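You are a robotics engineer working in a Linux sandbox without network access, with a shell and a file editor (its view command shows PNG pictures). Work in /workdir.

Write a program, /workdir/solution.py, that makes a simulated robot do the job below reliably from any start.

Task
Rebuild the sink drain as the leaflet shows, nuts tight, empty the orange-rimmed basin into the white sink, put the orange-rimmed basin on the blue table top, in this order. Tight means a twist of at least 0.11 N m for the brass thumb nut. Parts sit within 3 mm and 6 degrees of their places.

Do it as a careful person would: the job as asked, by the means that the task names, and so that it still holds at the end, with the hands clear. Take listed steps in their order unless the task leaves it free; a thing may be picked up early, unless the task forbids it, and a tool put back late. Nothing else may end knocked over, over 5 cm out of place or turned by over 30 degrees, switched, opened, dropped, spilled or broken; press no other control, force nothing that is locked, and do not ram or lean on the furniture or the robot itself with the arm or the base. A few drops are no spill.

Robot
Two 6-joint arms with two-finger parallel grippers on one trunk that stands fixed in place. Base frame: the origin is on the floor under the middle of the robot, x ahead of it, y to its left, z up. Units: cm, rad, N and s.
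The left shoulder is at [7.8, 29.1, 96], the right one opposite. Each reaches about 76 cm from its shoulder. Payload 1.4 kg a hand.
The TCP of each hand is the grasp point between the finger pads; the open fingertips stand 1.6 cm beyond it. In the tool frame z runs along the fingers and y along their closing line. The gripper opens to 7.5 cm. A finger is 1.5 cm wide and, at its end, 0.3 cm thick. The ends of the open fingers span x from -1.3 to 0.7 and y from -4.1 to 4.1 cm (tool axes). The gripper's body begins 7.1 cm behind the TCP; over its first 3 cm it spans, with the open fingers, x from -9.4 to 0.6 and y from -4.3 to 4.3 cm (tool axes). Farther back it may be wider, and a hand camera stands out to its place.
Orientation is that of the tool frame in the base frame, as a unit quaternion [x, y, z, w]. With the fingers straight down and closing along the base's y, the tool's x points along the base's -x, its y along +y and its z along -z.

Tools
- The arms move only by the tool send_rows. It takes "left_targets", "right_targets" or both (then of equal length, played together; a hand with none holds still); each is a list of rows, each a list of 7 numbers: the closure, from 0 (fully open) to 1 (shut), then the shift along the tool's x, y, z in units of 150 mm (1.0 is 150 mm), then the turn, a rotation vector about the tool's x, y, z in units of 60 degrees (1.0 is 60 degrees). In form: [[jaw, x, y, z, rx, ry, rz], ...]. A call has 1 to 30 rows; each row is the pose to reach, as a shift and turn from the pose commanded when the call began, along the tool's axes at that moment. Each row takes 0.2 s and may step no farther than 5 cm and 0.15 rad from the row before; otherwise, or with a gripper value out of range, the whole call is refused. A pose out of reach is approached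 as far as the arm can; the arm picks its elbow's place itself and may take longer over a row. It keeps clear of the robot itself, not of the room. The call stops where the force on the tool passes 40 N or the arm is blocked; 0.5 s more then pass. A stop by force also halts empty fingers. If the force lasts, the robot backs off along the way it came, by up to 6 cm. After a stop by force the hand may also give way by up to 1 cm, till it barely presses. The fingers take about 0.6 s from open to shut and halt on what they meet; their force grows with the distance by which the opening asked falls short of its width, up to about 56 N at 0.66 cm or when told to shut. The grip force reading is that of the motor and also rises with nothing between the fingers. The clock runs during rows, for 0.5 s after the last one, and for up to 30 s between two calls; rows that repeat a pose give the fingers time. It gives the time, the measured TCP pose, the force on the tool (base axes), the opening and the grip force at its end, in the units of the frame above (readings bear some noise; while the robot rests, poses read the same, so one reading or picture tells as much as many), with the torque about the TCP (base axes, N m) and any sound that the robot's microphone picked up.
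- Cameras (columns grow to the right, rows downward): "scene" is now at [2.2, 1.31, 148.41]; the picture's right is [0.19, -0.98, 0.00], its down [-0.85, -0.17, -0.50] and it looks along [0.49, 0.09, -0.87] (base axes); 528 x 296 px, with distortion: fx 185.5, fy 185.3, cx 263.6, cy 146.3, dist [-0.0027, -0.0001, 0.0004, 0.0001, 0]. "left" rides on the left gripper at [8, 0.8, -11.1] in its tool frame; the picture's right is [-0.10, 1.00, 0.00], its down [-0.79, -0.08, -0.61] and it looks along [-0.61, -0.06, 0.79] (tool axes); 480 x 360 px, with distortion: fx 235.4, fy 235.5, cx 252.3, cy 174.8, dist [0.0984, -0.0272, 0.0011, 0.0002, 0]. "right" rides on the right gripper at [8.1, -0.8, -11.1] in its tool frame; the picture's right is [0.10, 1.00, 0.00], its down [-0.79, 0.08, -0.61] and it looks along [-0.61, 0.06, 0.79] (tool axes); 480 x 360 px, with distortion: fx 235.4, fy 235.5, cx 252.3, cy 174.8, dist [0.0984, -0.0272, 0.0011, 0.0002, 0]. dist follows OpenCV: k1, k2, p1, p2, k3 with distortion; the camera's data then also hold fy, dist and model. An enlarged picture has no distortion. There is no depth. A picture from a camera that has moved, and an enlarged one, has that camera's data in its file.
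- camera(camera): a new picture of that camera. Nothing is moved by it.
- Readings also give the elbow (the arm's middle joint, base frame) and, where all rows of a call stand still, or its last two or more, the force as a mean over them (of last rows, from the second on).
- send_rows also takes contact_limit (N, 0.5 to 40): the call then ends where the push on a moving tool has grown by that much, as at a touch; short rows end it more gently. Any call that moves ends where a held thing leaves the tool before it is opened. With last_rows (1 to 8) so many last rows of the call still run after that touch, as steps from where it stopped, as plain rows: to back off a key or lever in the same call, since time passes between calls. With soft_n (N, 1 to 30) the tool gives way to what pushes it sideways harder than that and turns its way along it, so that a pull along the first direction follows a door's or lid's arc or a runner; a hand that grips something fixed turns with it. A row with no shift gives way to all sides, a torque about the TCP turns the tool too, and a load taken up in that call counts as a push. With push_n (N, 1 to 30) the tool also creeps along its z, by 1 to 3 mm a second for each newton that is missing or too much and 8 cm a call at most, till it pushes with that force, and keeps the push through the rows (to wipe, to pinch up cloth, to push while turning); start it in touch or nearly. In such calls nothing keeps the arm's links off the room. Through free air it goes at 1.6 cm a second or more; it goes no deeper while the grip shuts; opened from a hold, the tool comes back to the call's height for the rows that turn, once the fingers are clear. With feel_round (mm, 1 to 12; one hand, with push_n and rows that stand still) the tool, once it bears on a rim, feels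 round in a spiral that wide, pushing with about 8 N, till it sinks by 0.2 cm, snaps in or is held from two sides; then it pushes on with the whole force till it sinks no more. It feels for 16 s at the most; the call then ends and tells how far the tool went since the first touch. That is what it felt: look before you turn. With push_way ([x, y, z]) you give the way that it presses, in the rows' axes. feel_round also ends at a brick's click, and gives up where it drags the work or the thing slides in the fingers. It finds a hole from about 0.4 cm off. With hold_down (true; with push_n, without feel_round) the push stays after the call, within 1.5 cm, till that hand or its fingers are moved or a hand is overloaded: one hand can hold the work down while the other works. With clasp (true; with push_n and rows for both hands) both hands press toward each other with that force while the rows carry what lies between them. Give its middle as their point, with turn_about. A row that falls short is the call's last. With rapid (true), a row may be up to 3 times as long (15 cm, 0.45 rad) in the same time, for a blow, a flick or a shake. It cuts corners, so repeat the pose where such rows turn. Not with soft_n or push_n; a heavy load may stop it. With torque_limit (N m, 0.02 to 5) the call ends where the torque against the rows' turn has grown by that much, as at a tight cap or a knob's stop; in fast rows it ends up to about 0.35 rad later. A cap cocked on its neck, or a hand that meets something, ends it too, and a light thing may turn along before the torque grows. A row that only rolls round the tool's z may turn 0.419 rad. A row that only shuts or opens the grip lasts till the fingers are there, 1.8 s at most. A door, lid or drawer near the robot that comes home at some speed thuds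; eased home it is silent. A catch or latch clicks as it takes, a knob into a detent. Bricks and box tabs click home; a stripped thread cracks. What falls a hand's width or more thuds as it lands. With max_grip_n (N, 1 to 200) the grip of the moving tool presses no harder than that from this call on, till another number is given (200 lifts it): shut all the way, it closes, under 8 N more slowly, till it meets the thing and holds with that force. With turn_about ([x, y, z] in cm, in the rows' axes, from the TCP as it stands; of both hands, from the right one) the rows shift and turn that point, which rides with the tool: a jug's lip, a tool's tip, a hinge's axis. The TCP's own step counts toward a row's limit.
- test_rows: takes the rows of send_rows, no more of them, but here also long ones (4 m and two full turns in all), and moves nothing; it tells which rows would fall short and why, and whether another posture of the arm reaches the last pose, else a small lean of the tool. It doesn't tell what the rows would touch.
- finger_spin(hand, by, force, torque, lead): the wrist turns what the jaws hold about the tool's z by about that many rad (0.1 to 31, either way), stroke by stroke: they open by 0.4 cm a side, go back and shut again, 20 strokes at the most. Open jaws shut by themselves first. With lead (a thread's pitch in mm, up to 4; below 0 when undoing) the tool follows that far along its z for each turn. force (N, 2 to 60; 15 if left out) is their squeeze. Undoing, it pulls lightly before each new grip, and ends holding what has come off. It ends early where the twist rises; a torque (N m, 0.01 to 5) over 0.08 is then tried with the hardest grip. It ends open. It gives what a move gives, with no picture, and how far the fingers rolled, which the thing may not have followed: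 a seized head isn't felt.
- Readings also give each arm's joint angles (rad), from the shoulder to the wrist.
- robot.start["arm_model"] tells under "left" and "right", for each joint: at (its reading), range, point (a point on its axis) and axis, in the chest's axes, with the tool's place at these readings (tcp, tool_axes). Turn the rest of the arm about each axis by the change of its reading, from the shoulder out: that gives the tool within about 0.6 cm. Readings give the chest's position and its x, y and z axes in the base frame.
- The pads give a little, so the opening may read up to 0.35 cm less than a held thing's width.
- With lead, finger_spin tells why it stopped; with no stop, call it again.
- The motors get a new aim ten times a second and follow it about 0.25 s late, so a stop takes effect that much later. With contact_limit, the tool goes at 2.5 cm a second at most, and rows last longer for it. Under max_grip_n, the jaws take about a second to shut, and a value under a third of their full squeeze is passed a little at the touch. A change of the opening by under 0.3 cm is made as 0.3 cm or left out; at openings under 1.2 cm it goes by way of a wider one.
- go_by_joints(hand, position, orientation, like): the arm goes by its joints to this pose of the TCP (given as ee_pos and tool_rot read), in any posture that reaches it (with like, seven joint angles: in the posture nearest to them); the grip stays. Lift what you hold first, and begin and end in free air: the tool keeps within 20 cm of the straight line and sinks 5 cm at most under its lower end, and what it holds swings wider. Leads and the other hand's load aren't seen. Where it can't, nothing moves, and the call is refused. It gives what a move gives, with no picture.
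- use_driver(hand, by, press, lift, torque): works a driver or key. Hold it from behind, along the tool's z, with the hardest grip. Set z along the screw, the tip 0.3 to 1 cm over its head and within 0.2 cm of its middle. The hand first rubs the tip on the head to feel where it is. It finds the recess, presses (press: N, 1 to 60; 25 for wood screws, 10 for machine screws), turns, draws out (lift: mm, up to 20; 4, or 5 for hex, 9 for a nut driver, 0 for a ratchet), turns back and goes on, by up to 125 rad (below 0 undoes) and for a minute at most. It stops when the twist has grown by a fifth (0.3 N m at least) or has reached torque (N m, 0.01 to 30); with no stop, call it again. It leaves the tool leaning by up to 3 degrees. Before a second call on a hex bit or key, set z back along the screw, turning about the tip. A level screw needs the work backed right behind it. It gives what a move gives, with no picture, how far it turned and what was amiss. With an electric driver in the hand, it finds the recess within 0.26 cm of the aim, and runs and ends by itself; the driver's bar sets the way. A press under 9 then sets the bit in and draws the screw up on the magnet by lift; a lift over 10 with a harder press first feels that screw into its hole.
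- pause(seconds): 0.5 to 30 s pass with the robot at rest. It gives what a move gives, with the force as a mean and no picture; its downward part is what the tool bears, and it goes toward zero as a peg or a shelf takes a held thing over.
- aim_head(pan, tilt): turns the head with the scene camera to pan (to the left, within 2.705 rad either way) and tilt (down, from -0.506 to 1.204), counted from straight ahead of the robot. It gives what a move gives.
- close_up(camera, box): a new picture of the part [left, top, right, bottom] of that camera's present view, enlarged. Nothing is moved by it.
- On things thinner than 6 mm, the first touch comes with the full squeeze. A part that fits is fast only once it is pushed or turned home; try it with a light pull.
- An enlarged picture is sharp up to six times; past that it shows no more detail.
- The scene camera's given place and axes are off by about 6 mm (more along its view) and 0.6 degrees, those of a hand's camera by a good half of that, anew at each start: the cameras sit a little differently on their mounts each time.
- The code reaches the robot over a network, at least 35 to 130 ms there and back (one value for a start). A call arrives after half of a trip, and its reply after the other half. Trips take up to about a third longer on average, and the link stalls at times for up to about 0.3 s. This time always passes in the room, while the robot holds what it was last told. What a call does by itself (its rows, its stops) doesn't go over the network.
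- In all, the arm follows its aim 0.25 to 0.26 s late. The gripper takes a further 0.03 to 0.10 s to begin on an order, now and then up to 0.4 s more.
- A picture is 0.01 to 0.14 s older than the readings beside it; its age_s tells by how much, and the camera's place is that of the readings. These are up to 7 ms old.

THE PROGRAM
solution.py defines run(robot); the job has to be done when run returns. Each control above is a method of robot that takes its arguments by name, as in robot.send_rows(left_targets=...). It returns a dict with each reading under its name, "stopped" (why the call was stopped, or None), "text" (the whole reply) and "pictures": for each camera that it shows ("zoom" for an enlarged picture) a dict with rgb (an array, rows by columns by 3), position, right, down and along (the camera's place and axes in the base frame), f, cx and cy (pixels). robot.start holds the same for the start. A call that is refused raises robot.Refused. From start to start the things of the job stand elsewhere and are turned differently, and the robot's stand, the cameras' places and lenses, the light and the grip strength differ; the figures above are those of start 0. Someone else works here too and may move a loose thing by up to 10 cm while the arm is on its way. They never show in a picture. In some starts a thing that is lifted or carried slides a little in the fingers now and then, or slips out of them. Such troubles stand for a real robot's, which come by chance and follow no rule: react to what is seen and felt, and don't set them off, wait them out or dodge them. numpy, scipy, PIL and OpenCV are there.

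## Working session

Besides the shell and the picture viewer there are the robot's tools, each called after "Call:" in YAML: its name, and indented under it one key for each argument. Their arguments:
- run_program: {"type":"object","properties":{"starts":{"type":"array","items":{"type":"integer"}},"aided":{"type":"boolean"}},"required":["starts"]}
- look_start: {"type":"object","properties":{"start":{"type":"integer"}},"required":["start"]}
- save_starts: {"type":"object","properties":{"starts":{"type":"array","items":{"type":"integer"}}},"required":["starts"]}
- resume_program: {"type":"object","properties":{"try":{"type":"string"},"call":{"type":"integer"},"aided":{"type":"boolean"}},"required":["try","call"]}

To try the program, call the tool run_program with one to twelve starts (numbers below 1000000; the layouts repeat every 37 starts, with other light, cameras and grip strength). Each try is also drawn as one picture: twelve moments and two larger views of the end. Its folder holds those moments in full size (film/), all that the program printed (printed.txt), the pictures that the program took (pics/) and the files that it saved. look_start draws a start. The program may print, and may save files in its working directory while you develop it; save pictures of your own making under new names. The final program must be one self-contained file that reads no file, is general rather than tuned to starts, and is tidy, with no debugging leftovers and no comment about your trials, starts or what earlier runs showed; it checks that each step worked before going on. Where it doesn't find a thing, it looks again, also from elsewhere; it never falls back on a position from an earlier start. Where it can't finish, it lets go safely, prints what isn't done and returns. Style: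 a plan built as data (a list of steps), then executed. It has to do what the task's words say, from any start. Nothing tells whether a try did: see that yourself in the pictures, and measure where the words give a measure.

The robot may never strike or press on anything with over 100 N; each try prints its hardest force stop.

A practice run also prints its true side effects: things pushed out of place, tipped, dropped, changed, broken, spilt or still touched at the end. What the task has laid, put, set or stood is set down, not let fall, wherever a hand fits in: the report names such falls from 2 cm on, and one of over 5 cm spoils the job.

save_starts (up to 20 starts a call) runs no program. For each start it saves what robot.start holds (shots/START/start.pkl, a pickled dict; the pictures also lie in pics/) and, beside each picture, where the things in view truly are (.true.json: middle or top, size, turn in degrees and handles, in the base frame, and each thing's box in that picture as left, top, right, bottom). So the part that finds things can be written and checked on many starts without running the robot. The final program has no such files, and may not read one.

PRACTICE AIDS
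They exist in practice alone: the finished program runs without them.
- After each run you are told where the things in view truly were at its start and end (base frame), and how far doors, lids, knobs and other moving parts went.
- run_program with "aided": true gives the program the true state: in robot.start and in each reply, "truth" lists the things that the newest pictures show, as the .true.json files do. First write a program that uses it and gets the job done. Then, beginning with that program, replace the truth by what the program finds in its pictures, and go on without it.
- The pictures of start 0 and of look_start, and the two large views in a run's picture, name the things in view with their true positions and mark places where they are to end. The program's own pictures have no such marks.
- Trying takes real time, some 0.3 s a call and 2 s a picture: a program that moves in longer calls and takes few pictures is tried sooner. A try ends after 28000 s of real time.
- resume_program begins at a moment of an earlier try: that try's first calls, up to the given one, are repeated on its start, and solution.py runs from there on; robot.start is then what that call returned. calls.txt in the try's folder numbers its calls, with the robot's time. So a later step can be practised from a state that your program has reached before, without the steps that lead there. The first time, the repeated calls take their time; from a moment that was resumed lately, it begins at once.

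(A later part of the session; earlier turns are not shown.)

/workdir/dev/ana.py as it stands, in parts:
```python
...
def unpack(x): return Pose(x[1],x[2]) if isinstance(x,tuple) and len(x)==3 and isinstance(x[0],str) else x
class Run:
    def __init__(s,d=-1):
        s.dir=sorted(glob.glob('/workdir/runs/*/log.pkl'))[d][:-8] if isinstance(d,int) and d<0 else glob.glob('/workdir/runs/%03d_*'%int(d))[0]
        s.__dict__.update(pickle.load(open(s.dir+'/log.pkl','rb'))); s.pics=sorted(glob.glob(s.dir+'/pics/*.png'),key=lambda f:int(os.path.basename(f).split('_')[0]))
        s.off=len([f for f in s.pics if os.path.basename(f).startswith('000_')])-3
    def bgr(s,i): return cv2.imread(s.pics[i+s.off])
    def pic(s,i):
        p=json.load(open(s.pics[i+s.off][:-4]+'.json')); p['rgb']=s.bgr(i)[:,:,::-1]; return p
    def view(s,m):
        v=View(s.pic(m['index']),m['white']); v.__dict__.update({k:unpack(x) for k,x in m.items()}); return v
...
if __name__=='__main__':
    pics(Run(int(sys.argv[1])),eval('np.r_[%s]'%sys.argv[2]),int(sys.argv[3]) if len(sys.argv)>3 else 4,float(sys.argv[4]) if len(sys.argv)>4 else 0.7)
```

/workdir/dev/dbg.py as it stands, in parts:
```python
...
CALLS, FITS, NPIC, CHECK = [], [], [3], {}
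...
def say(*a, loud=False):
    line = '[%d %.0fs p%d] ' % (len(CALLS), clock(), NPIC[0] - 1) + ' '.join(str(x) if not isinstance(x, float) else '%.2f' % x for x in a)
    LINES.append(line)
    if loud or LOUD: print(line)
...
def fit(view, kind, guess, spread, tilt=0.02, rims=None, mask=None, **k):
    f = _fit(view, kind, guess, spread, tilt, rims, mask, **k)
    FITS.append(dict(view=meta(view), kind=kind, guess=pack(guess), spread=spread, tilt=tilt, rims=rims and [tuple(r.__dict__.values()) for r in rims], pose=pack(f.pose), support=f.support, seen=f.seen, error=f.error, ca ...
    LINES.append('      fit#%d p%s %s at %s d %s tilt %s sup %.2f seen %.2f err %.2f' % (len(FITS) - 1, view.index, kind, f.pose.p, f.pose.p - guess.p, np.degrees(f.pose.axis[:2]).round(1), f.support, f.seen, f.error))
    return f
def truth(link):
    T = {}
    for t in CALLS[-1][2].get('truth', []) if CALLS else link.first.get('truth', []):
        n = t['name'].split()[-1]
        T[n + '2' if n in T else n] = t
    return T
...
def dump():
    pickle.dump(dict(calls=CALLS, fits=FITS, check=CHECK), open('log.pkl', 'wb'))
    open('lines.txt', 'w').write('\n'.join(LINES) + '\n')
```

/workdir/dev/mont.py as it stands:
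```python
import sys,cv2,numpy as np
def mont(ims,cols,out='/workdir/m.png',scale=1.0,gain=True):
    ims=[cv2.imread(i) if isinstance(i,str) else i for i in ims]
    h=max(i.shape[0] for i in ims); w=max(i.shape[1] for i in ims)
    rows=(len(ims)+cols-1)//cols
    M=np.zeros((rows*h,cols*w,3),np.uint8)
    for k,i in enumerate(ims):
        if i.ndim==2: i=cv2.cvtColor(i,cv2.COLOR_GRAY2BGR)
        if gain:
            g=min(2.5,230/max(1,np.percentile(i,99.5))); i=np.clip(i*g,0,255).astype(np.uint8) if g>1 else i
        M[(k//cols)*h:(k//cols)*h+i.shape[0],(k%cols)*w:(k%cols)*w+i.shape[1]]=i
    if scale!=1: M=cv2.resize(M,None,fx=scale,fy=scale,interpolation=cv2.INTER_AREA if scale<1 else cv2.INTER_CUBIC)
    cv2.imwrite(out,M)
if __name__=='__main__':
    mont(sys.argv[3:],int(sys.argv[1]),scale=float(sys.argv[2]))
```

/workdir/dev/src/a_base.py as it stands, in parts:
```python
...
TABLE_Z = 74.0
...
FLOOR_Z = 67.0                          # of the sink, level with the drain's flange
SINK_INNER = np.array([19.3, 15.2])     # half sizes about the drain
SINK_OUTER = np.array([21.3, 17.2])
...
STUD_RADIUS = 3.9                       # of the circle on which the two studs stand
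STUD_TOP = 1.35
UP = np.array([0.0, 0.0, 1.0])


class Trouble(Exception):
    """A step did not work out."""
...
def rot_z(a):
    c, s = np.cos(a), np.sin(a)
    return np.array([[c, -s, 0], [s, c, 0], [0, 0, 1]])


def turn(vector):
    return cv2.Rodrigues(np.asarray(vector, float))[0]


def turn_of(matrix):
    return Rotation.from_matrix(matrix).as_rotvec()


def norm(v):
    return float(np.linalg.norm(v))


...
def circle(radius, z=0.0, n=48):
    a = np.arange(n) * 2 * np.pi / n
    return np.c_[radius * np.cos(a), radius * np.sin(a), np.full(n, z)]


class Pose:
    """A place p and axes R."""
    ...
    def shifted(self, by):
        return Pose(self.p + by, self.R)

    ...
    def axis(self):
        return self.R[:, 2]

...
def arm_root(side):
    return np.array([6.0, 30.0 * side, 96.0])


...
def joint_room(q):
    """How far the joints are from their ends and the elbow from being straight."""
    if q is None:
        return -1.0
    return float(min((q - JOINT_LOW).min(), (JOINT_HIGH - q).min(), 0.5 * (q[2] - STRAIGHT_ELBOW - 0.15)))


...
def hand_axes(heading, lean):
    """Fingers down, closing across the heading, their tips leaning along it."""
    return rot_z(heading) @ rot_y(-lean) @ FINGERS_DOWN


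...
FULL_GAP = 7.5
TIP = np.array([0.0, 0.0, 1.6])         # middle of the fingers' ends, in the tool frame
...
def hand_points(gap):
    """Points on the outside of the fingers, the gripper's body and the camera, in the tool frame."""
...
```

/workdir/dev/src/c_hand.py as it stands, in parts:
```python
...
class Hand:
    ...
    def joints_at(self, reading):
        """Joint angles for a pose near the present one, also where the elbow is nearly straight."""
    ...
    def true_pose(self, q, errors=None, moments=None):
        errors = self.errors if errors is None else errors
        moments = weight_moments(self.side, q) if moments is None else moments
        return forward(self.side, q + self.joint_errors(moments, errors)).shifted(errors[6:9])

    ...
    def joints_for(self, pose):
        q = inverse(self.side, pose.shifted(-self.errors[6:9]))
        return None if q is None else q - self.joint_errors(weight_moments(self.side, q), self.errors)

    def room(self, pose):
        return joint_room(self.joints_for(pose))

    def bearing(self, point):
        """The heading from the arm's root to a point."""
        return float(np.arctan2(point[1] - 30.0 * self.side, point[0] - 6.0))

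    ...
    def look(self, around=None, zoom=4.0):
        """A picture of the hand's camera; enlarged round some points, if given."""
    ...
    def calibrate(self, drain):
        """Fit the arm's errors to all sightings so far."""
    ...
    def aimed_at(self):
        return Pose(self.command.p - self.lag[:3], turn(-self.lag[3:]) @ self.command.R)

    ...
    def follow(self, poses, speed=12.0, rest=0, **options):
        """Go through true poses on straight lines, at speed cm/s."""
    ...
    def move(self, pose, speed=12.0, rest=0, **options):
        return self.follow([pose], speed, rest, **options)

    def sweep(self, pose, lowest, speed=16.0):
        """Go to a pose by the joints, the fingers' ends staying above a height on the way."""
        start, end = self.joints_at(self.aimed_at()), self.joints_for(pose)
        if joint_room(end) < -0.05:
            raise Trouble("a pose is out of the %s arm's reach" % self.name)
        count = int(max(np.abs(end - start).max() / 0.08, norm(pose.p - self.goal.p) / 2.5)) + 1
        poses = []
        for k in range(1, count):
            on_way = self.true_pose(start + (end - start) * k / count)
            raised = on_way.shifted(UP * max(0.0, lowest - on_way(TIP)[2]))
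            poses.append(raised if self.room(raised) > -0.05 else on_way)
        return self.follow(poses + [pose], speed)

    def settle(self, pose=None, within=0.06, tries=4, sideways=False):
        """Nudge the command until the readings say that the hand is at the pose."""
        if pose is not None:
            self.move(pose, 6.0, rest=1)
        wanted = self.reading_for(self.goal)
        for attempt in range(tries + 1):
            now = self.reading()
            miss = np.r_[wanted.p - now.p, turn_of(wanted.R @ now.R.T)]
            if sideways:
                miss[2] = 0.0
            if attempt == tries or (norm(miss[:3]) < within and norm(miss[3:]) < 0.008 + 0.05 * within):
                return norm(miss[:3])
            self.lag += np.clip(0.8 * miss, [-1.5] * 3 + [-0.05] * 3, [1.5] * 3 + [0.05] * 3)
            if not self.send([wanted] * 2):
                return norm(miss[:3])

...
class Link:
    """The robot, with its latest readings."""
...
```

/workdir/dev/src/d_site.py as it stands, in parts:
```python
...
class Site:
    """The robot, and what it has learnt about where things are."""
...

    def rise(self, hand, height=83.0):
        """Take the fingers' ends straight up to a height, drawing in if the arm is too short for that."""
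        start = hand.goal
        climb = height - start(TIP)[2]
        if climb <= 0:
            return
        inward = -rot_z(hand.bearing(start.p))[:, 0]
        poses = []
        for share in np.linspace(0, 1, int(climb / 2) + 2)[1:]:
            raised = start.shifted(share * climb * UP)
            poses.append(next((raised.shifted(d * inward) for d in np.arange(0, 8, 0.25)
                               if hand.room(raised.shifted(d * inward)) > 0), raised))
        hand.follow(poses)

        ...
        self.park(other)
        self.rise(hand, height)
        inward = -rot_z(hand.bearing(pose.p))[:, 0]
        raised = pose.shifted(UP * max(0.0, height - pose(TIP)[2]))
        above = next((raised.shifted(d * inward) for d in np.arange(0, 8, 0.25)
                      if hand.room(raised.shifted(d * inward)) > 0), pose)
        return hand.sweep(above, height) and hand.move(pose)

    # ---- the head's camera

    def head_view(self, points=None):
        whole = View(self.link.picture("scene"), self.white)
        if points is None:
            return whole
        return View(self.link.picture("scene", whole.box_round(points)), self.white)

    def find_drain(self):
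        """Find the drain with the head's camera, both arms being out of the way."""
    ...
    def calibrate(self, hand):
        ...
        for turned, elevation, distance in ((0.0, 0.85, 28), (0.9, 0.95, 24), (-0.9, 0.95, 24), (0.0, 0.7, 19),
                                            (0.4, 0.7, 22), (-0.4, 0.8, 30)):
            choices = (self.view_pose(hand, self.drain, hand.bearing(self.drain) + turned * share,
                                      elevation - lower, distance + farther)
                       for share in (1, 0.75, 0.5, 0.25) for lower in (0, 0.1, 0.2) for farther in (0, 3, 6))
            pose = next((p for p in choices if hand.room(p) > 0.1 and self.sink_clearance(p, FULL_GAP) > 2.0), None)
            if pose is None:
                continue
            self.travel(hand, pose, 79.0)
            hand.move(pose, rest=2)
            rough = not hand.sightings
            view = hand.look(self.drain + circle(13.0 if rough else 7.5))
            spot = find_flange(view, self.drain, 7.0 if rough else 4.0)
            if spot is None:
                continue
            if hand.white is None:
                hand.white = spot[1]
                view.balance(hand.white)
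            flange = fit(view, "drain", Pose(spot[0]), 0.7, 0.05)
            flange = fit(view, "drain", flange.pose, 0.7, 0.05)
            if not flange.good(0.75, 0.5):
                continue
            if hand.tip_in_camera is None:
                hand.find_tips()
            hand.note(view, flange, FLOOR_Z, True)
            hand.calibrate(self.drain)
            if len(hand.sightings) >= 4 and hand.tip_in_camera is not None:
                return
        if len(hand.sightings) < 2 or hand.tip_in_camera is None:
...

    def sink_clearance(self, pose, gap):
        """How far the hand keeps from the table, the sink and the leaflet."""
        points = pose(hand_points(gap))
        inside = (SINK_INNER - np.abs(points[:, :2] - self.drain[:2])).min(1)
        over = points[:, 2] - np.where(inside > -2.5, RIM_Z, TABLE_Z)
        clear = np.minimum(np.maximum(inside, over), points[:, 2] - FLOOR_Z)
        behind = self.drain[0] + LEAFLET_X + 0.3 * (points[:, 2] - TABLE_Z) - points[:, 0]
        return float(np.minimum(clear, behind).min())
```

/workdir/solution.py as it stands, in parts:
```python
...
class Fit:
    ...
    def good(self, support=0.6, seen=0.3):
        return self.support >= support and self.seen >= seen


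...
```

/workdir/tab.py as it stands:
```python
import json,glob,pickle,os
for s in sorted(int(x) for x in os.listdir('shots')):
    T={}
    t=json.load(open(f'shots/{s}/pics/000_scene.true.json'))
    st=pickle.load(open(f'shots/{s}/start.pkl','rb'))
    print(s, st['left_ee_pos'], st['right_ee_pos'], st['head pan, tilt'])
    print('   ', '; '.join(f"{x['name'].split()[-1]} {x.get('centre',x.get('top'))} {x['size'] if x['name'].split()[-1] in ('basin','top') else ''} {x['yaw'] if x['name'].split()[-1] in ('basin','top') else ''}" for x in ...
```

```bash
cd /workdir; python3 tab.py | cut -c1-260 | head -44; cat dev/build.sh
```

```text
0 [29.26, 16.11, 101.19] [25.92, -8.52, 101.19] [0.192, 1.052]
    cup [64.1, 19.7, 76.0]  ; ball [30.8, 36.5, 75.1]  ; ring [29.9, 20.9, 74.4]  ; funnel [47.2, 20.6, 75.7]  ; sieve [38.4, 21.5, 74.7]  ; grate [49.3, 35.0, 75.1]  ; nut [24.2, 40.1, 74.7]  ; nut [38.5, 33.7, 74.7]  ; basin [51.3, -41.6, 79.8] [32.0, 30.7, 
1 [25.6, 47.2, 101.08] [25.75, -9.02, 101.22] [0.183, 1.051]
    cup [49.6, 16.8, 76.0]  ; ball [44.6, 33.5, 75.1]  ; ring [40.5, 25.5, 74.4]  ; funnel [58.5, 22.4, 75.7]  ; sieve [39.5, 48.7, 74.7]  ; grate [55.4, 37.0, 75.1]  ; nut [36.7, 35.5, 74.7]  ; nut [31.3, 21.0, 74.7]  ; basin [52.6, -47.5, 79.8] [32.0, 30.7, 
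2 [26.57, 45.55, 101.03] [25.36, -10.09, 101.17] [0.082, 1.045]
    cup [28.4, 18.5, 76.0]  ; ball [53.4, 11.5, 75.5]  ; ring [36.3, 16.5, 74.4]  ; funnel [62.3, 20.3, 75.7]  ; sieve [44.2, 22.7, 74.7]  ; grate [55.5, 43.1, 75.1]  ; nut [33.5, 41.5, 74.7]  ; nut [42.6, 39.2, 74.7]  ; basin [50.1, -48.1, 79.8] [32.0, 30.7, 
3 [22.43, 49.99, 101.08] [26.81, -3.87, 101.14] [-0.068, 1.056]
    cup [61.6, 38.9, 76.0]  ; ball [43.9, 42.9, 75.1]  ; ring [54.0, 30.4, 74.4]  ; funnel [24.5, 49.0, 75.7]  ; sieve [41.6, 29.7, 74.7]  ; grate [59.8, 49.7, 75.1]  ; nut [32.6, 47.4, 74.7]  ; nut [49.5, 44.8, 74.7]  ; basin [44.4, -35.7, 79.8] [32.0, 30.7, 
4 [26.43, 46.28, 101.13] [25.51, -9.88, 101.16] [0.086, 1.038]
    cup [56.4, 34.2, 76.0]  ; ball [45.9, 13.2, 75.1]  ; ring [46.3, 44.1, 74.4]  ; funnel [44.8, 26.6, 75.7]  ; sieve [32.5, 15.2, 74.7]  ; grate [60.1, 22.5, 75.1]  ; nut [47.2, 35.8, 74.7]  ; nut [39.4, 17.9, 74.7]  ; basin [55.3, -51.2, 79.8] [32.0, 30.7, 
5 [27.91, 43.58, 100.97] [27.68, -18.66, 101.21] [0.007, 1.059]
    cup [34.7, 16.7, 76.0]  ; ball [27.0, 5.7, 75.5]  ; ring [31.8, 34.3, 74.4]  ; funnel [60.0, 8.3, 75.7]  ; sieve [43.3, 15.4, 74.7]  ; grate [53.9, 32.7, 75.1]  ; nut [62.5, 19.3, 74.7]  ; nut [44.9, 44.2, 74.7]  ; basin [45.0, -53.5, 79.8] [32.0, 30.7, 11
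6 [29.14, 16.3, 101.2] [26.85, -4.65, 101.19] [-0.023, 1.115]
    cup [31.9, 49.8, 76.0]  ; ball [23.9, 38.1, 75.1]  ; ring [48.7, 24.8, 74.4]  ; funnel [40.1, 26.7, 75.7]  ; sieve [35.2, 36.7, 74.7]  ; grate [48.1, 38.2, 75.1]  ; nut [25.5, 25.2, 74.7]  ; nut [28.4, 42.3, 74.7]  ; basin [46.9, -40.9, 79.8] [32.0, 30.7, 
7 [29.29, 16.16, 101.21] [26.0, -8.2, 101.21] [0.236, 1.08]
    cup [32.1, 36.2, 76.0]  ; ball [26.1, 39.7, 75.1]  ; ring [36.5, 44.6, 74.4]  ; funnel [48.6, 17.5, 75.7]  ; sieve [40.2, 27.4, 74.7]  ; grate [56.2, 32.9, 75.1]  ; nut [26.4, 27.8, 74.7]  ; nut [34.4, 20.4, 74.7]  ; basin [47.0, -46.1, 79.8] [32.0, 30.7, 
8 [30.39, 13.89, 101.24] [25.26, -10.38, 101.18] [-0.042, 1.052]
    cup [39.6, 29.0, 76.0]  ; ball [35.4, 18.0, 75.1]  ; ring [26.7, 24.0, 74.4]  ; funnel [53.6, 18.7, 75.7]  ; sieve [24.1, 42.1, 74.7]  ; grate [40.0, 43.8, 75.1]  ; nut [47.2, 21.2, 74.7]  ; nut [40.2, 23.4, 74.7]  ; basin [41.0, -43.5, 79.8] [32.0, 30.7, 
9 [26.51, 6.74, 101.23] [31.96, -23.14, 101.2] [0.051, 1.152]
    cup [20.7, 32.9, 76.0]  ; ball [20.3, 12.1, 75.1]  ; ring [27.4, 11.5, 74.4]  ; funnel [45.1, 24.1, 75.7]  ; sieve [40.5, 10.3, 74.7]  ; grate [36.8, 36.1, 75.1]  ; nut [25.2, 19.5, 74.7]  ; nut [27.7, 27.3, 74.7]  ; basin [43.7, -50.5, 79.8] [32.0, 30.7, 
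10 [19.71, 52.44, 101.11] [27.1, -3.08, 101.18] [-0.012, 1.052]
    cup [28.2, 44.1, 76.0]  ; ball [35.2, 42.8, 75.1]  ; ring [35.8, 29.5, 74.4]  ; funnel [52.5, 29.6, 75.7]  ; sieve [36.3, 53.8, 74.7]  ; grate [53.5, 40.1, 75.1]  ; nut [26.6, 55.2, 74.7]  ; nut [50.3, 48.9, 74.7]  ; basin [46.2, -35.4, 79.8] [32.0, 30.7, 
11 [25.96, 46.25, 100.84] [25.44, -9.97, 101.14] [0.201, 1.089]
    cup [32.4, 35.2, 76.0]  ; ball [21.4, 16.0, 75.1]  ; ring [50.1, 42.0, 74.4]  ; funnel [27.3, 15.7, 75.7]  ; sieve [43.0, 12.0, 74.7]  ; grate [49.3, 21.6, 75.1]  ; nut [23.1, 32.2, 74.7]  ; nut [33.9, 19.5, 74.7]  ; basin [52.9, -44.6, 79.8] [32.0, 30.7, 
12 [22.08, 49.94, 101.27] [27.15, -2.52, 101.1] [-0.044, 1.066]
    cup [57.8, 35.9, 76.0]  ; ball [28.5, 23.5, 75.1]  ; ring [35.1, 31.4, 74.4]  ; funnel [46.5, 37.9, 75.7]  ; sieve [45.9, 29.3, 74.7]  ; grate [52.1, 50.9, 75.1]  ; nut [33.7, 52.6, 74.7]  ; nut [34.3, 48.8, 74.7]  ; basin [50.9, -34.2, 79.8] [32.0, 30.7, 
13 [32.97, 31.69, 101.21] [26.77, -4.98, 101.12] [0.019, 1.049]
    cup [52.0, 47.1, 76.0]  ; ball [36.5, 46.5, 75.1]  ; ring [33.4, 29.6, 74.4]  ; funnel [48.5, 24.7, 75.7]  ; sieve [28.7, 49.1, 74.7]  ; grate [46.1, 36.5, 75.1]  ; nut [43.2, 54.4, 74.7]  ; nut [36.5, 37.6, 74.7]  ; basin [46.2, -32.8, 79.8] [32.0, 30.7, 
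14 [32.52, 22.45, 101.18] [26.15, -7.97, 101.18] [0.019, 1.063]
    cup [42.6, 25.5, 76.0]  ; ball [57.8, 50.6, 75.1]  ; ring [28.1, 26.0, 74.4]  ; funnel [50.8, 24.5, 75.7]  ; sieve [30.7, 50.3, 74.7]  ; grate [41.9, 36.2, 75.1]  ; nut [35.1, 25.4, 74.7]  ; nut [42.0, 52.8, 74.7]  ; basin [53.6, -36.3, 79.8] [32.0, 30.7, 
15 [26.34, 45.67, 100.9] [29.77, -14.9, 101.17] [0.248, 1.093]
    cup [48.3, 17.0, 76.0]  ; ball [29.2, 20.1, 75.1]  ; ring [35.9, 27.4, 74.4]  ; funnel [57.2, 25.3, 75.7]  ; sieve [48.2, 30.7, 74.7]  ; grate [30.6, 39.7, 75.1]  ; nut [47.6, 23.7, 74.7]  ; nut [42.2, 13.6, 74.7]  ; basin [41.6, -46.2, 79.8] [32.0, 30.7, 
16 [27.18, 44.62, 101.02] [30.33, -13.94, 101.16] [-0.04, 0.885]
    cup [45.8, 27.8, 76.0]  ; ring [43.2, 17.7, 74.4]  ; funnel [51.7, 12.4, 75.7]  ; sieve [43.5, 38.7, 74.7]  ; grate [56.6, 23.1, 75.1]  ; nut [31.8, 8.4, 74.7]  ; nut [58.3, 32.9, 74.7]  ; basin [52.6, -47.2, 79.8] [32.0, 30.7, 11.6] -164.0; top [62.9, -10
17 [29.65, 15.38, 101.21] [29.87, -14.79, 101.19] [0.075, 1.066]
    cup [39.5, 50.1, 76.0]  ; ball [26.2, 3.9, 75.5]  ; ring [30.2, 19.0, 74.4]  ; funnel [45.5, 19.9, 75.7]  ; sieve [58.5, 16.5, 74.7]  ; grate [54.1, 40.6, 75.1]  ; nut [50.8, 26.8, 74.7]  ; nut [37.0, 13.5, 74.7]  ; basin [48.8, -46.6, 79.8] [32.0, 30.7, 1
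18 [31.72, 23.6, 101.22] [26.84, -5.07, 101.21] [-0.077, 1.086]
    cup [33.6, 33.3, 76.0]  ; ball [25.0, 48.6, 75.1]  ; ring [48.1, 29.6, 74.4]  ; funnel [37.4, 49.8, 75.7]  ; sieve [33.8, 41.2, 74.7]  ; grate [52.4, 44.2, 75.1]  ; nut [20.9, 37.7, 74.7]  ; nut [40.7, 36.3, 74.7]  ; basin [39.5, -34.0, 79.8] [32.0, 30.7, 
19 [25.73, 9.0, 101.22] [25.34, -9.98, 101.2] [0.159, 1.119]
    cup [24.3, 34.7, 76.0]  ; ball [34.0, 28.9, 75.1]  ; ring [23.6, 14.4, 74.4]  ; funnel [33.7, 11.1, 75.7]  ; sieve [47.5, 17.4, 74.7]  ; grate [48.3, 38.4, 75.1]  ; nut [29.6, 40.9, 74.7]  ; nut [21.3, 8.4, 74.7]  ; basin [44.2, -48.0, 79.8] [32.0, 30.7, 1
#!/bin/bash
# build.sh [extra files]: src/*.py + extras -> solution.py ; src only -> dev/prog.py (importable)
cd /workdir/dev; cat src/*.py > prog.py; cat prog.py "$@" > /workdir/solution.py; python3 -m py_compile /workdir/solution.py
```

```bash
cd /workdir/dev; python3 - <<'EOF'
p='src/d_site.py'; s=open(p).read()
a=s.index('    def rise(self'); b=s.index("    # ---- the head's camera")
s=s[:a]+'''    def raised(self, hand, pose, height):
        """The pose with the fingers' ends at a height at least, drawn in if the arm is too short for that."""
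        pose = pose.shifted(UP * max(0.0, height - pose(TIP)[2]))
        inward = -rot_z(hand.bearing(pose.p))[:, 0]
        choices = [pose.shifted(d * inward) for d in np.arange(0, 8, 0.25)]
        choices += [choices[k].turned(turn(np.cross(UP, inward) * lean), choices[k](TIP))
                    for lean in (0.1, 0.2, 0.3, 0.45) for k in (0, 12, 24)]
        return next((choice for choice in choices if hand.room(choice) > 0), pose)

    def rise(self, hand, height):
        start = hand.goal
        if height > start(TIP)[2] + 0.05:
            heights = np.linspace(start(TIP)[2], height, int((height - start(TIP)[2]) / 2) + 2)[1:]
            hand.follow([self.raised(hand, start, z) for z in heights])

    def park(self, hand):
        """Swing an arm aside, out of the head's view and the other arm's way."""
        heading = 1.15 * hand.side
        pose = Pose(arm_root(hand.side) + 24 * rot_z(heading)[:, 0] + 2 * UP, hand_axes(heading, 0.0))
        if norm(hand.goal.p - pose.p) > 3:
            height = 83.0 if hand is self.left else 90.0
            self.rise(hand, height)
            hand.sweep(pose, height, speed=20.0)

    def travel(self, hand, pose, below=0.0):
        """Go to a pose over whatever may stand in between; a held thing reaches below the fingers."""
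        if norm((pose.p - hand.goal.p)[:2]) < 3 and norm(turn_of(pose.R @ hand.goal.R.T)) < 0.3:
            return hand.move(pose)
        self.park(self.right if hand is self.left else self.left)
        shape = np.vstack([hand_points(FULL_GAP), TIP])
        height = 0.0
        for on_way in [hand.goal] + hand.way_to(pose):
            points = on_way(shape)
            points[-1, 2] -= below
            height = max(height, on_way(TIP)[2] + (self.roof(points) + 2.0 - points[:, 2]).max())
        self.rise(hand, height)
        return hand.sweep(self.raised(hand, pose, height), height) and hand.move(pose)

'''+s[b:]
s=s.replace("self.travel(hand, pose, 79.0)","self.travel(hand, pose)")
s=s.replace('''    def sink_clearance(self''','''    def roof(self, points):
        """How high things may reach near points: the parts in the sink or left of it, the basin to its right."""
        off = points[:, :2] - self.drain[:2]
        return np.where((np.abs(off) < SINK_INNER - 3).all(1), FLOOR_Z + 3.0,
                        np.where(off[:, 1] < -SINK_OUTER[1], BASIN_TOP + 1.0, TABLE_Z + 4.0))

    def sink_clearance(self''')
s=s.replace('''            flange = fit(view, "drain", Pose(spot[0]), 0.7, 0.05)
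            flange = fit(view, "drain", flange.pose, 0.7, 0.05)
            if not flange.good(0.75, 0.5):''','''            flange = fit(view, "drain", Pose(spot[0]), 0.9, 0.05)
            flange = fit(view, "drain", flange.pose, 0.9, 0.05)
            if not flange.good(0.7, 0.5):''')
open(p,'w').write(s)
p='src/a_base.py'; s=open(p).read()
s=s.replace("STUD_TOP = 1.35\n","STUD_TOP = 1.35\nBASIN_TOP = 85.6\n")
open(p,'w').write(s)
p='src/c_hand.py'; s=open(p).read()
a=s.index('    def sweep(self'); b=s.index("    def settle(self")
s=s[:a]+'''    def way_to(self, pose):
        """The poses that the hand passes when all joints turn evenly to a pose."""
        start, end = self.joints_at(self.aimed_at()), self.joints_for(pose)
        if joint_room(end) < -0.05:
            raise Trouble("a pose is out of the %s arm's reach" % self.name)
        count = int(max(np.abs(end - start).max() / 0.08, norm(pose.p - self.goal.p) / 2.5)) + 1
        return [self.true_pose(start + (end - start) * k / count) for k in range(1, count)] + [pose]

    def sweep(self, pose, lowest, speed=16.0):
        """Go to a pose by the joints, the fingers' ends staying above a height on the way."""
        poses = self.way_to(pose)
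        for k, on_way in enumerate(poses[:-1]):
            raised = on_way.shifted(UP * max(0.0, lowest - on_way(TIP)[2]))
            if self.room(raised) > -0.05:
                poses[k] = raised
        return self.follow(poses, speed)

'''+s[b:]
open(p,'w').write(s)
EOF
cat >> dbg.py <<'EOF'
import base64, zlib
def freeze(x, memo):
    if isinstance(x, Link): return ('@link',)
    if type(x).__module__ == Pose.__module__ and not isinstance(x, type):
        if id(x) in memo: return ('@ref', id(x))
        memo[id(x)] = x
        return ('@obj', id(x), type(x).__name__, {k: freeze(v, memo) for k, v in x.__dict__.items()})
    if isinstance(x, dict): return {k: freeze(v, memo) for k, v in x.items()}
    if isinstance(x, list): return [freeze(v, memo) for v in x]
    if isinstance(x, tuple): return ('@tuple', [freeze(v, memo) for v in x])
    return x
def thaw(x, link, memo):
    if isinstance(x, tuple):
        if x[0] == '@link': return link
        if x[0] == '@ref': return memo[x[1]]
        if x[0] == '@tuple': return tuple(thaw(v, link, memo) for v in x[1])
        o = memo[x[1]] = object.__new__(globals()[x[2]]); o.__dict__.update({k: thaw(v, link, memo) for k, v in x[3].items()}); return o
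    if isinstance(x, dict): return {k: thaw(v, link, memo) for k, v in x.items()}
    if isinstance(x, list): return [thaw(v, link, memo) for v in x]
    return x
BASE = [0]
def checkpoint(name, site):
    CHECK[name] = dict(call=BASE[0] + len(CALLS), site=freeze(site, {}), last={k: v for k, v in site.link.last.items() if k not in ('pictures', 'text')},
                       first={'pictures': {c: dict(p, rgb=np.zeros(p['rgb'].shape, np.uint8)) for c, p in site.link.first['pictures'].items()}})
    say('CHECK', name, 'call', BASE[0] + len(CALLS))
STATE = None
def resumed(robot):
    c = pickle.loads(zlib.decompress(base64.b64decode(STATE))); link = Link(robot); link.first = dict(c['first'], truth=robot.start.get('truth', []))
    link.last = robot.start if 'left_ee_pos' in robot.start else c['last']; BASE[0] = c['call']
    return thaw(c['site'], link, {})
EOF
cat > res.py <<'EOF'
# res.py RUN NAME : append the checkpoint to solution.py and print the resume call
import sys,pickle,glob,zlib,base64,os
d=glob.glob('/workdir/runs/%03d_*'%int(sys.argv[1]))[0]; C=pickle.load(open(d+'/log.pkl','rb'))['check']
if len(sys.argv)<3: print({k:c['call'] for k,c in C.items()}); sys.exit()
c=C[sys.argv[2]]
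open('/workdir/solution.py','a').write('\nSTATE = %r\nSTATE_NAME = %r\n'%(base64.b64encode(zlib.compress(pickle.dumps(c))).decode(),sys.argv[2])); print('resume',os.path.basename(d),'call',c['call'])
EOF
cat > t5.py <<'EOF'
def run(robot):
    try:
        s=Site(robot); T=truth(s.link)
        s.find_drain(); say('drain',s.drain,s.white,loud=True)
        d=s.drain; off=np.r_[d[:2]-(np.array(T['top']['centre'][:2])-[11,0]),0]; say('off',off,loud=True)
        s.head_view([[d[0]+x,d[1]+y,74] for x in (-24,22) for y in (14,62)]); s.head_view([[d[0]+x,d[1]+y,z] for x in (-24,30) for y in (-16,-62) for z in (74,86)])
        for h in (s.right,s.left):
            s.calibrate(h); say(h.name,np.degrees(h.errors[:6]),h.errors[6:9],np.degrees(h.errors[9:13]),h.errors[13:16],np.degrees(h.errors[16:]),h.white,h.mount(h.tip_in_camera),loud=True)
        h=s.left; checkpoint('cal',s)
        for n in ('cup','funnel','grate','sieve','ring','nut','ball'):
            c=np.r_[T[n]['centre'][:2],74]+off
            for lean,turned in ((0.1,0.5),(0.35,0),(0.6,-0.4)):
                pose=Pose(c+UP*(T[n]['size'][2]+1.5),hand_axes(h.bearing(c)+turned,lean))@Pose(-TIP)
                if h.room(pose)<0.05: continue
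                s.travel(h,pose); e=h.settle()
                v=h.look(c+np.vstack([circle(T[n]['size'][0]/2+1.5),circle(T[n]['size'][0]/2+1.5,T[n]['size'][2])]))
                f=fit(v,n,Pose(c),0.5,0.02)
                say(n,lean,'settle',e,'d',f.pose.p-c,np.degrees(f.pose.axis[:2]),f.support,f.seen,f.error,loud=True)
        for lean,turned in ((0.3,0.6),(0.35,0),(0.5,-0.6),(0.5,0)):
            pose=Pose(s.drain+UP*4,hand_axes(h.bearing(s.drain)+turned,lean))@Pose(-TIP)
            if h.room(pose)<0.05: continue
            s.travel(h,pose); e=h.settle()
            v=h.look(s.drain+circle(7)); f=fit(v,'drain',Pose(s.drain),0.5,0.02)
            say('drain',lean,'settle',e,'d',f.pose.p-s.drain,np.degrees(f.pose.axis[:2]),f.support,f.seen,f.error,loud=True)
    except Exception: print(traceback.format_exc()[-900:])
    finally: dump()
EOF
./build.sh dbg.py t5.py
```

```text
(no output)
```

Call:
run_program:
  starts: [1,8]
  aided: true

```text
start 1: the program ran to its end; ended at 10 s after 5 calls; force stops 0; side effects: none; picture: runs/011_start1/film.png
truly, at the start (base frame, cm): teal trap cup middle [49.6, 16.8, 76.0], turned -38.0 degrees; orange float ball middle [44.6, 33.5, 75.1], turned -16.0 degrees; black seal ring middle [40.5, 25.5, 74.4], turned 169.0 degrees; blue dip funnel middle [58.5, 22.4, 75.7], turned -53.0 degrees; yellow hair sieve middle [39.5, 48.7, 74.7], turned 149.0 degrees; cream drain grate middle [55.4, 37.0, 75.1], turned -18.0 degrees; brass thumb nut middle [36.7, 35.5, 74.7], turned -50.0 degrees; brass thumb nut middle [31.3, 21.0, 74.7], turned -17.0 degrees; orange-rimmed basin middle [52.6, -47.5, 79.8], turned -40.0 degrees; blue table top top [57.9, -5.0, 74.0], turned -90.0 degrees; grey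 ball rest middle [30.9, 28.0, 74.2], turned -90.0 degrees
truly, at the end (base frame, cm): teal trap cup middle [49.6, 16.8, 76.0], turned -38.0 degrees; orange float ball middle [44.6, 33.5, 75.1], turned -16.0 degrees; black seal ring middle [40.5, 25.5, 74.4], turned 169.0 degrees; blue dip funnel middle [58.5, 22.4, 75.7], turned -53.0 degrees; yellow hair sieve middle [39.5, 48.7, 74.7], turned 149.0 degrees; cream drain grate middle [55.4, 37.0, 75.1], turned -18.0 degrees; brass thumb nut middle [36.7, 35.5, 74.7], turned -50.0 degrees; brass thumb nut middle [31.3, 21.0, 74.7], turned -17.0 degrees; orange-rimmed basin middle [52.6, -47.5, 79.8], turned -40.0 degrees; blue table top top [57.9, -5.0, 74.0], turned -90.0 degrees; grey ball rest middle [30.9, 28.0, 74.2], turned -90.0 degrees
[5 10s p4] drain [48.06 -6.37 67.  ] [151.34 155.85 158.22]
Traceback (most recent call last):
  File "solution.py", line 1041, in run
    d=s.drain; off=np.r_[d[:2]-(np.array(T['top']['centre'][:2])-[11,0]),0]; say('off',off,loud=True)
                                         ~~~~~~~~^^^^^^^^^^
KeyError: 'centre'

start 8: the program ran to its end; ended at 12 s after 5 calls; force stops 0; side effects: none; picture: runs/011_start8/film.png
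truly, at the start (base frame, cm): teal trap cup middle [39.6, 29.0, 76.0], turned -125.0 degrees; orange float ball middle [35.4, 18.0, 75.1], turned 4.0 degrees; black seal ring middle [26.7, 24.0, 74.4], turned 95.0 degrees; blue dip funnel middle [53.6, 18.7, 75.7], turned -1.0 degrees; yellow hair sieve middle [24.1, 42.1, 74.7], turned 6.0 degrees; cream drain grate middle [40.0, 43.8, 75.1], turned -134.0 degrees; brass thumb nut middle [47.2, 21.2, 74.7], turned 28.0 degrees; brass thumb nut middle [40.2, 23.4, 74.7], turned -88.0 degrees; orange-rimmed basin middle [41.0, -43.5, 79.8], turned -162.0 degrees; blue table top top [52.9, 0.0, 74.0], turned -90.0 degrees; grey ball rest middle [25.9, 33.0, 74.2], turned -90.0 degrees
truly, at the end (base frame, cm): teal trap cup middle [39.6, 29.0, 76.0], turned -125.0 degrees; orange float ball middle [35.4, 18.0, 75.1], turned 4.0 degrees; black seal ring middle [26.7, 24.0, 74.4], turned 95.0 degrees; blue dip funnel middle [53.6, 18.7, 75.7], turned -1.0 degrees; yellow hair sieve middle [24.1, 42.1, 74.7], turned 6.0 degrees; cream drain grate middle [40.0, 43.8, 75.1], turned -134.0 degrees; brass thumb nut middle [47.2, 21.2, 74.7], turned 28.0 degrees; brass thumb nut middle [40.2, 23.4, 74.7], turned -88.0 degrees; orange-rimmed basin middle [41.0, -43.5, 79.8], turned -162.0 degrees; blue table top top [52.9, 0.0, 74.0], turned -90.0 degrees; grey ball rest middle [25.9, 33.0, 74.2], turned -90.0 degrees
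[5 12s p4] drain [41.14  0.39 67.  ] [145.04 145.44 141.5 ]
Traceback (most recent call last):
  File "solution.py", line 1041, in run
    d=s.drain; off=np.r_[d[:2]-(np.array(T['top']['centre'][:2])-[11,0]),0]; say('off',off,loud=True)
                                         ~~~~~~~~^^^^^^^^^^
KeyError: 'centre'
```

```bash
cd /workdir/dev; sed -i "s/T\['top'\]\['centre'\]/T['top']['top']/" t5.py; python3 - <<'EOF'
s=open('ana.py').read()
s=s.replace("""        s.dir=sorted(glob.glob('/workdir/runs/*/log.pkl'))[d][:-8] if isinstance(d,int) and d<0 else glob.glob('/workdir/runs/%03d_*'%int(d))[0]
""","""        s.dir=rundir(d)
""").replace("class Run:","""def rundir(d):
    a=str(d).split('.'); return glob.glob('/workdir/runs/%03d_start%s'%(int(a[0]),a[1] if len(a)>1 else '*'))[0]
class Run:""").replace("Run(int(sys.argv[1]))","Run(sys.argv[1])")
open('ana.py','w').write(s)
s=open('res.py').read()
s=s.replace("d=glob.glob('/workdir/runs/%03d_*'%int(sys.argv[1]))[0];","a=sys.argv[1].split('.'); d=glob.glob('/workdir/runs/%03d_start%s'%(int(a[0]),a[1] if len(a)>1 else '*'))[0];")
open('res.py','w').write(s)
import pickle
print(pickle.load(open('../shots/1/start.pkl','rb')).keys())
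print([t for t in pickle.load(open('../runs/011_start1/log.pkl','rb'))['calls'][-1][2]['truth'] if 'top' in t['name']])
EOF
sed -i 's/,loud=True)/)/' t5.py; ./build.sh dbg.py t5.py
```

```text
dict_keys(['stopped', 'text', 'clock', 'left_ee_pos', 'left_tool_rot', 'left_force', 'left_wrist_torque', 'left_finger_gap', 'left_grasp_force', 'left_joint angles', 'left_elbow', 'right_ee_pos', 'right_tool_rot', 'right_force', 'right_wrist_torque', 'right_finger_gap', 'right_grasp_force', 'right_joint angles', 'right_elbow', 'chest position', 'chest axes', 'head pan, tilt', 'pictures', 'arm_model'])
[{'name': 'blue table top', 'top': [57.9, -5.0, 74.0], 'size': [128.0, 70.0], 'yaw': -90.0}]
```

Call:
run_program:
  starts: [1,8]
  aided: true

```text
start 1: the program ran to its end; ended at 262 s after 224 calls; force stops 0; side effects: none; picture: runs/012_start1/film.png
truly, at the start (base frame, cm): teal trap cup middle [49.6, 16.8, 76.0], turned -38.0 degrees; orange float ball middle [44.6, 33.5, 75.1], turned -16.0 degrees; black seal ring middle [40.5, 25.5, 74.4], turned 169.0 degrees; blue dip funnel middle [58.5, 22.4, 75.7], turned -53.0 degrees; yellow hair sieve middle [39.5, 48.7, 74.7], turned 149.0 degrees; cream drain grate middle [55.4, 37.0, 75.1], turned -18.0 degrees; brass thumb nut middle [36.7, 35.5, 74.7], turned -50.0 degrees; brass thumb nut middle [31.3, 21.0, 74.7], turned -17.0 degrees; orange-rimmed basin middle [52.6, -47.5, 79.8], turned -40.0 degrees; blue table top top [57.9, -5.0, 74.0], turned -90.0 degrees; grey ball rest middle [30.9, 28.0, 74.2], turned -90.0 degrees
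truly, at the end (base frame, cm): teal trap cup middle [49.6, 16.8, 76.0], turned -38.0 degrees; orange float ball middle [44.6, 33.5, 75.1], turned -16.0 degrees; black seal ring middle [40.5, 25.5, 74.4], turned 169.0 degrees; yellow hair sieve middle [39.5, 48.7, 74.7], turned 149.0 degrees; cream drain grate middle [55.4, 37.0, 75.1], turned -18.0 degrees; brass thumb nut middle [36.7, 35.5, 74.7], turned -50.0 degrees; brass thumb nut middle [31.3, 21.0, 74.7], turned -17.0 degrees; orange-rimmed basin middle [52.6, -47.5, 79.8], turned -40.0 degrees; blue table top top [57.9, -5.0, 74.0], turned -90.0 degrees; grey ball rest middle [30.9, 28.0, 74.2], turned -90.0 degrees; drain leaflet middle [79.3, 25.0, 87.3], turned -91.0 degrees

start 8: the program ran to its end; ended at 264 s after 214 calls; force stops 0; side effects: none; picture: runs/012_start8/film.png
truly, at the start (base frame, cm): teal trap cup middle [39.6, 29.0, 76.0], turned -125.0 degrees; orange float ball middle [35.4, 18.0, 75.1], turned 4.0 degrees; black seal ring middle [26.7, 24.0, 74.4], turned 95.0 degrees; blue dip funnel middle [53.6, 18.7, 75.7], turned -1.0 degrees; yellow hair sieve middle [24.1, 42.1, 74.7], turned 6.0 degrees; cream drain grate middle [40.0, 43.8, 75.1], turned -134.0 degrees; brass thumb nut middle [47.2, 21.2, 74.7], turned 28.0 degrees; brass thumb nut middle [40.2, 23.4, 74.7], turned -88.0 degrees; orange-rimmed basin middle [41.0, -43.5, 79.8], turned -162.0 degrees; blue table top top [52.9, 0.0, 74.0], turned -90.0 degrees; grey ball rest middle [25.9, 33.0, 74.2], turned -90.0 degrees
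truly, at the end (base frame, cm): teal trap cup middle [39.6, 29.0, 76.0], turned -125.0 degrees; orange float ball middle [35.4, 18.0, 75.1], turned 4.0 degrees; black seal ring middle [26.7, 24.0, 74.4], turned 95.0 degrees; blue dip funnel middle [53.6, 18.7, 75.7], turned -1.0 degrees; yellow hair sieve middle [24.1, 42.1, 74.7], turned 6.0 degrees; cream drain grate middle [40.0, 43.8, 75.1], turned -134.0 degrees; brass thumb nut middle [47.2, 21.2, 74.7], turned 28.0 degrees; brass thumb nut middle [40.2, 23.4, 74.7], turned -88.0 degrees; orange-rimmed basin middle [41.0, -43.5, 79.8], turned -162.0 degrees; grey ball rest middle [25.9, 33.0, 74.2], turned -90.0 degrees
```

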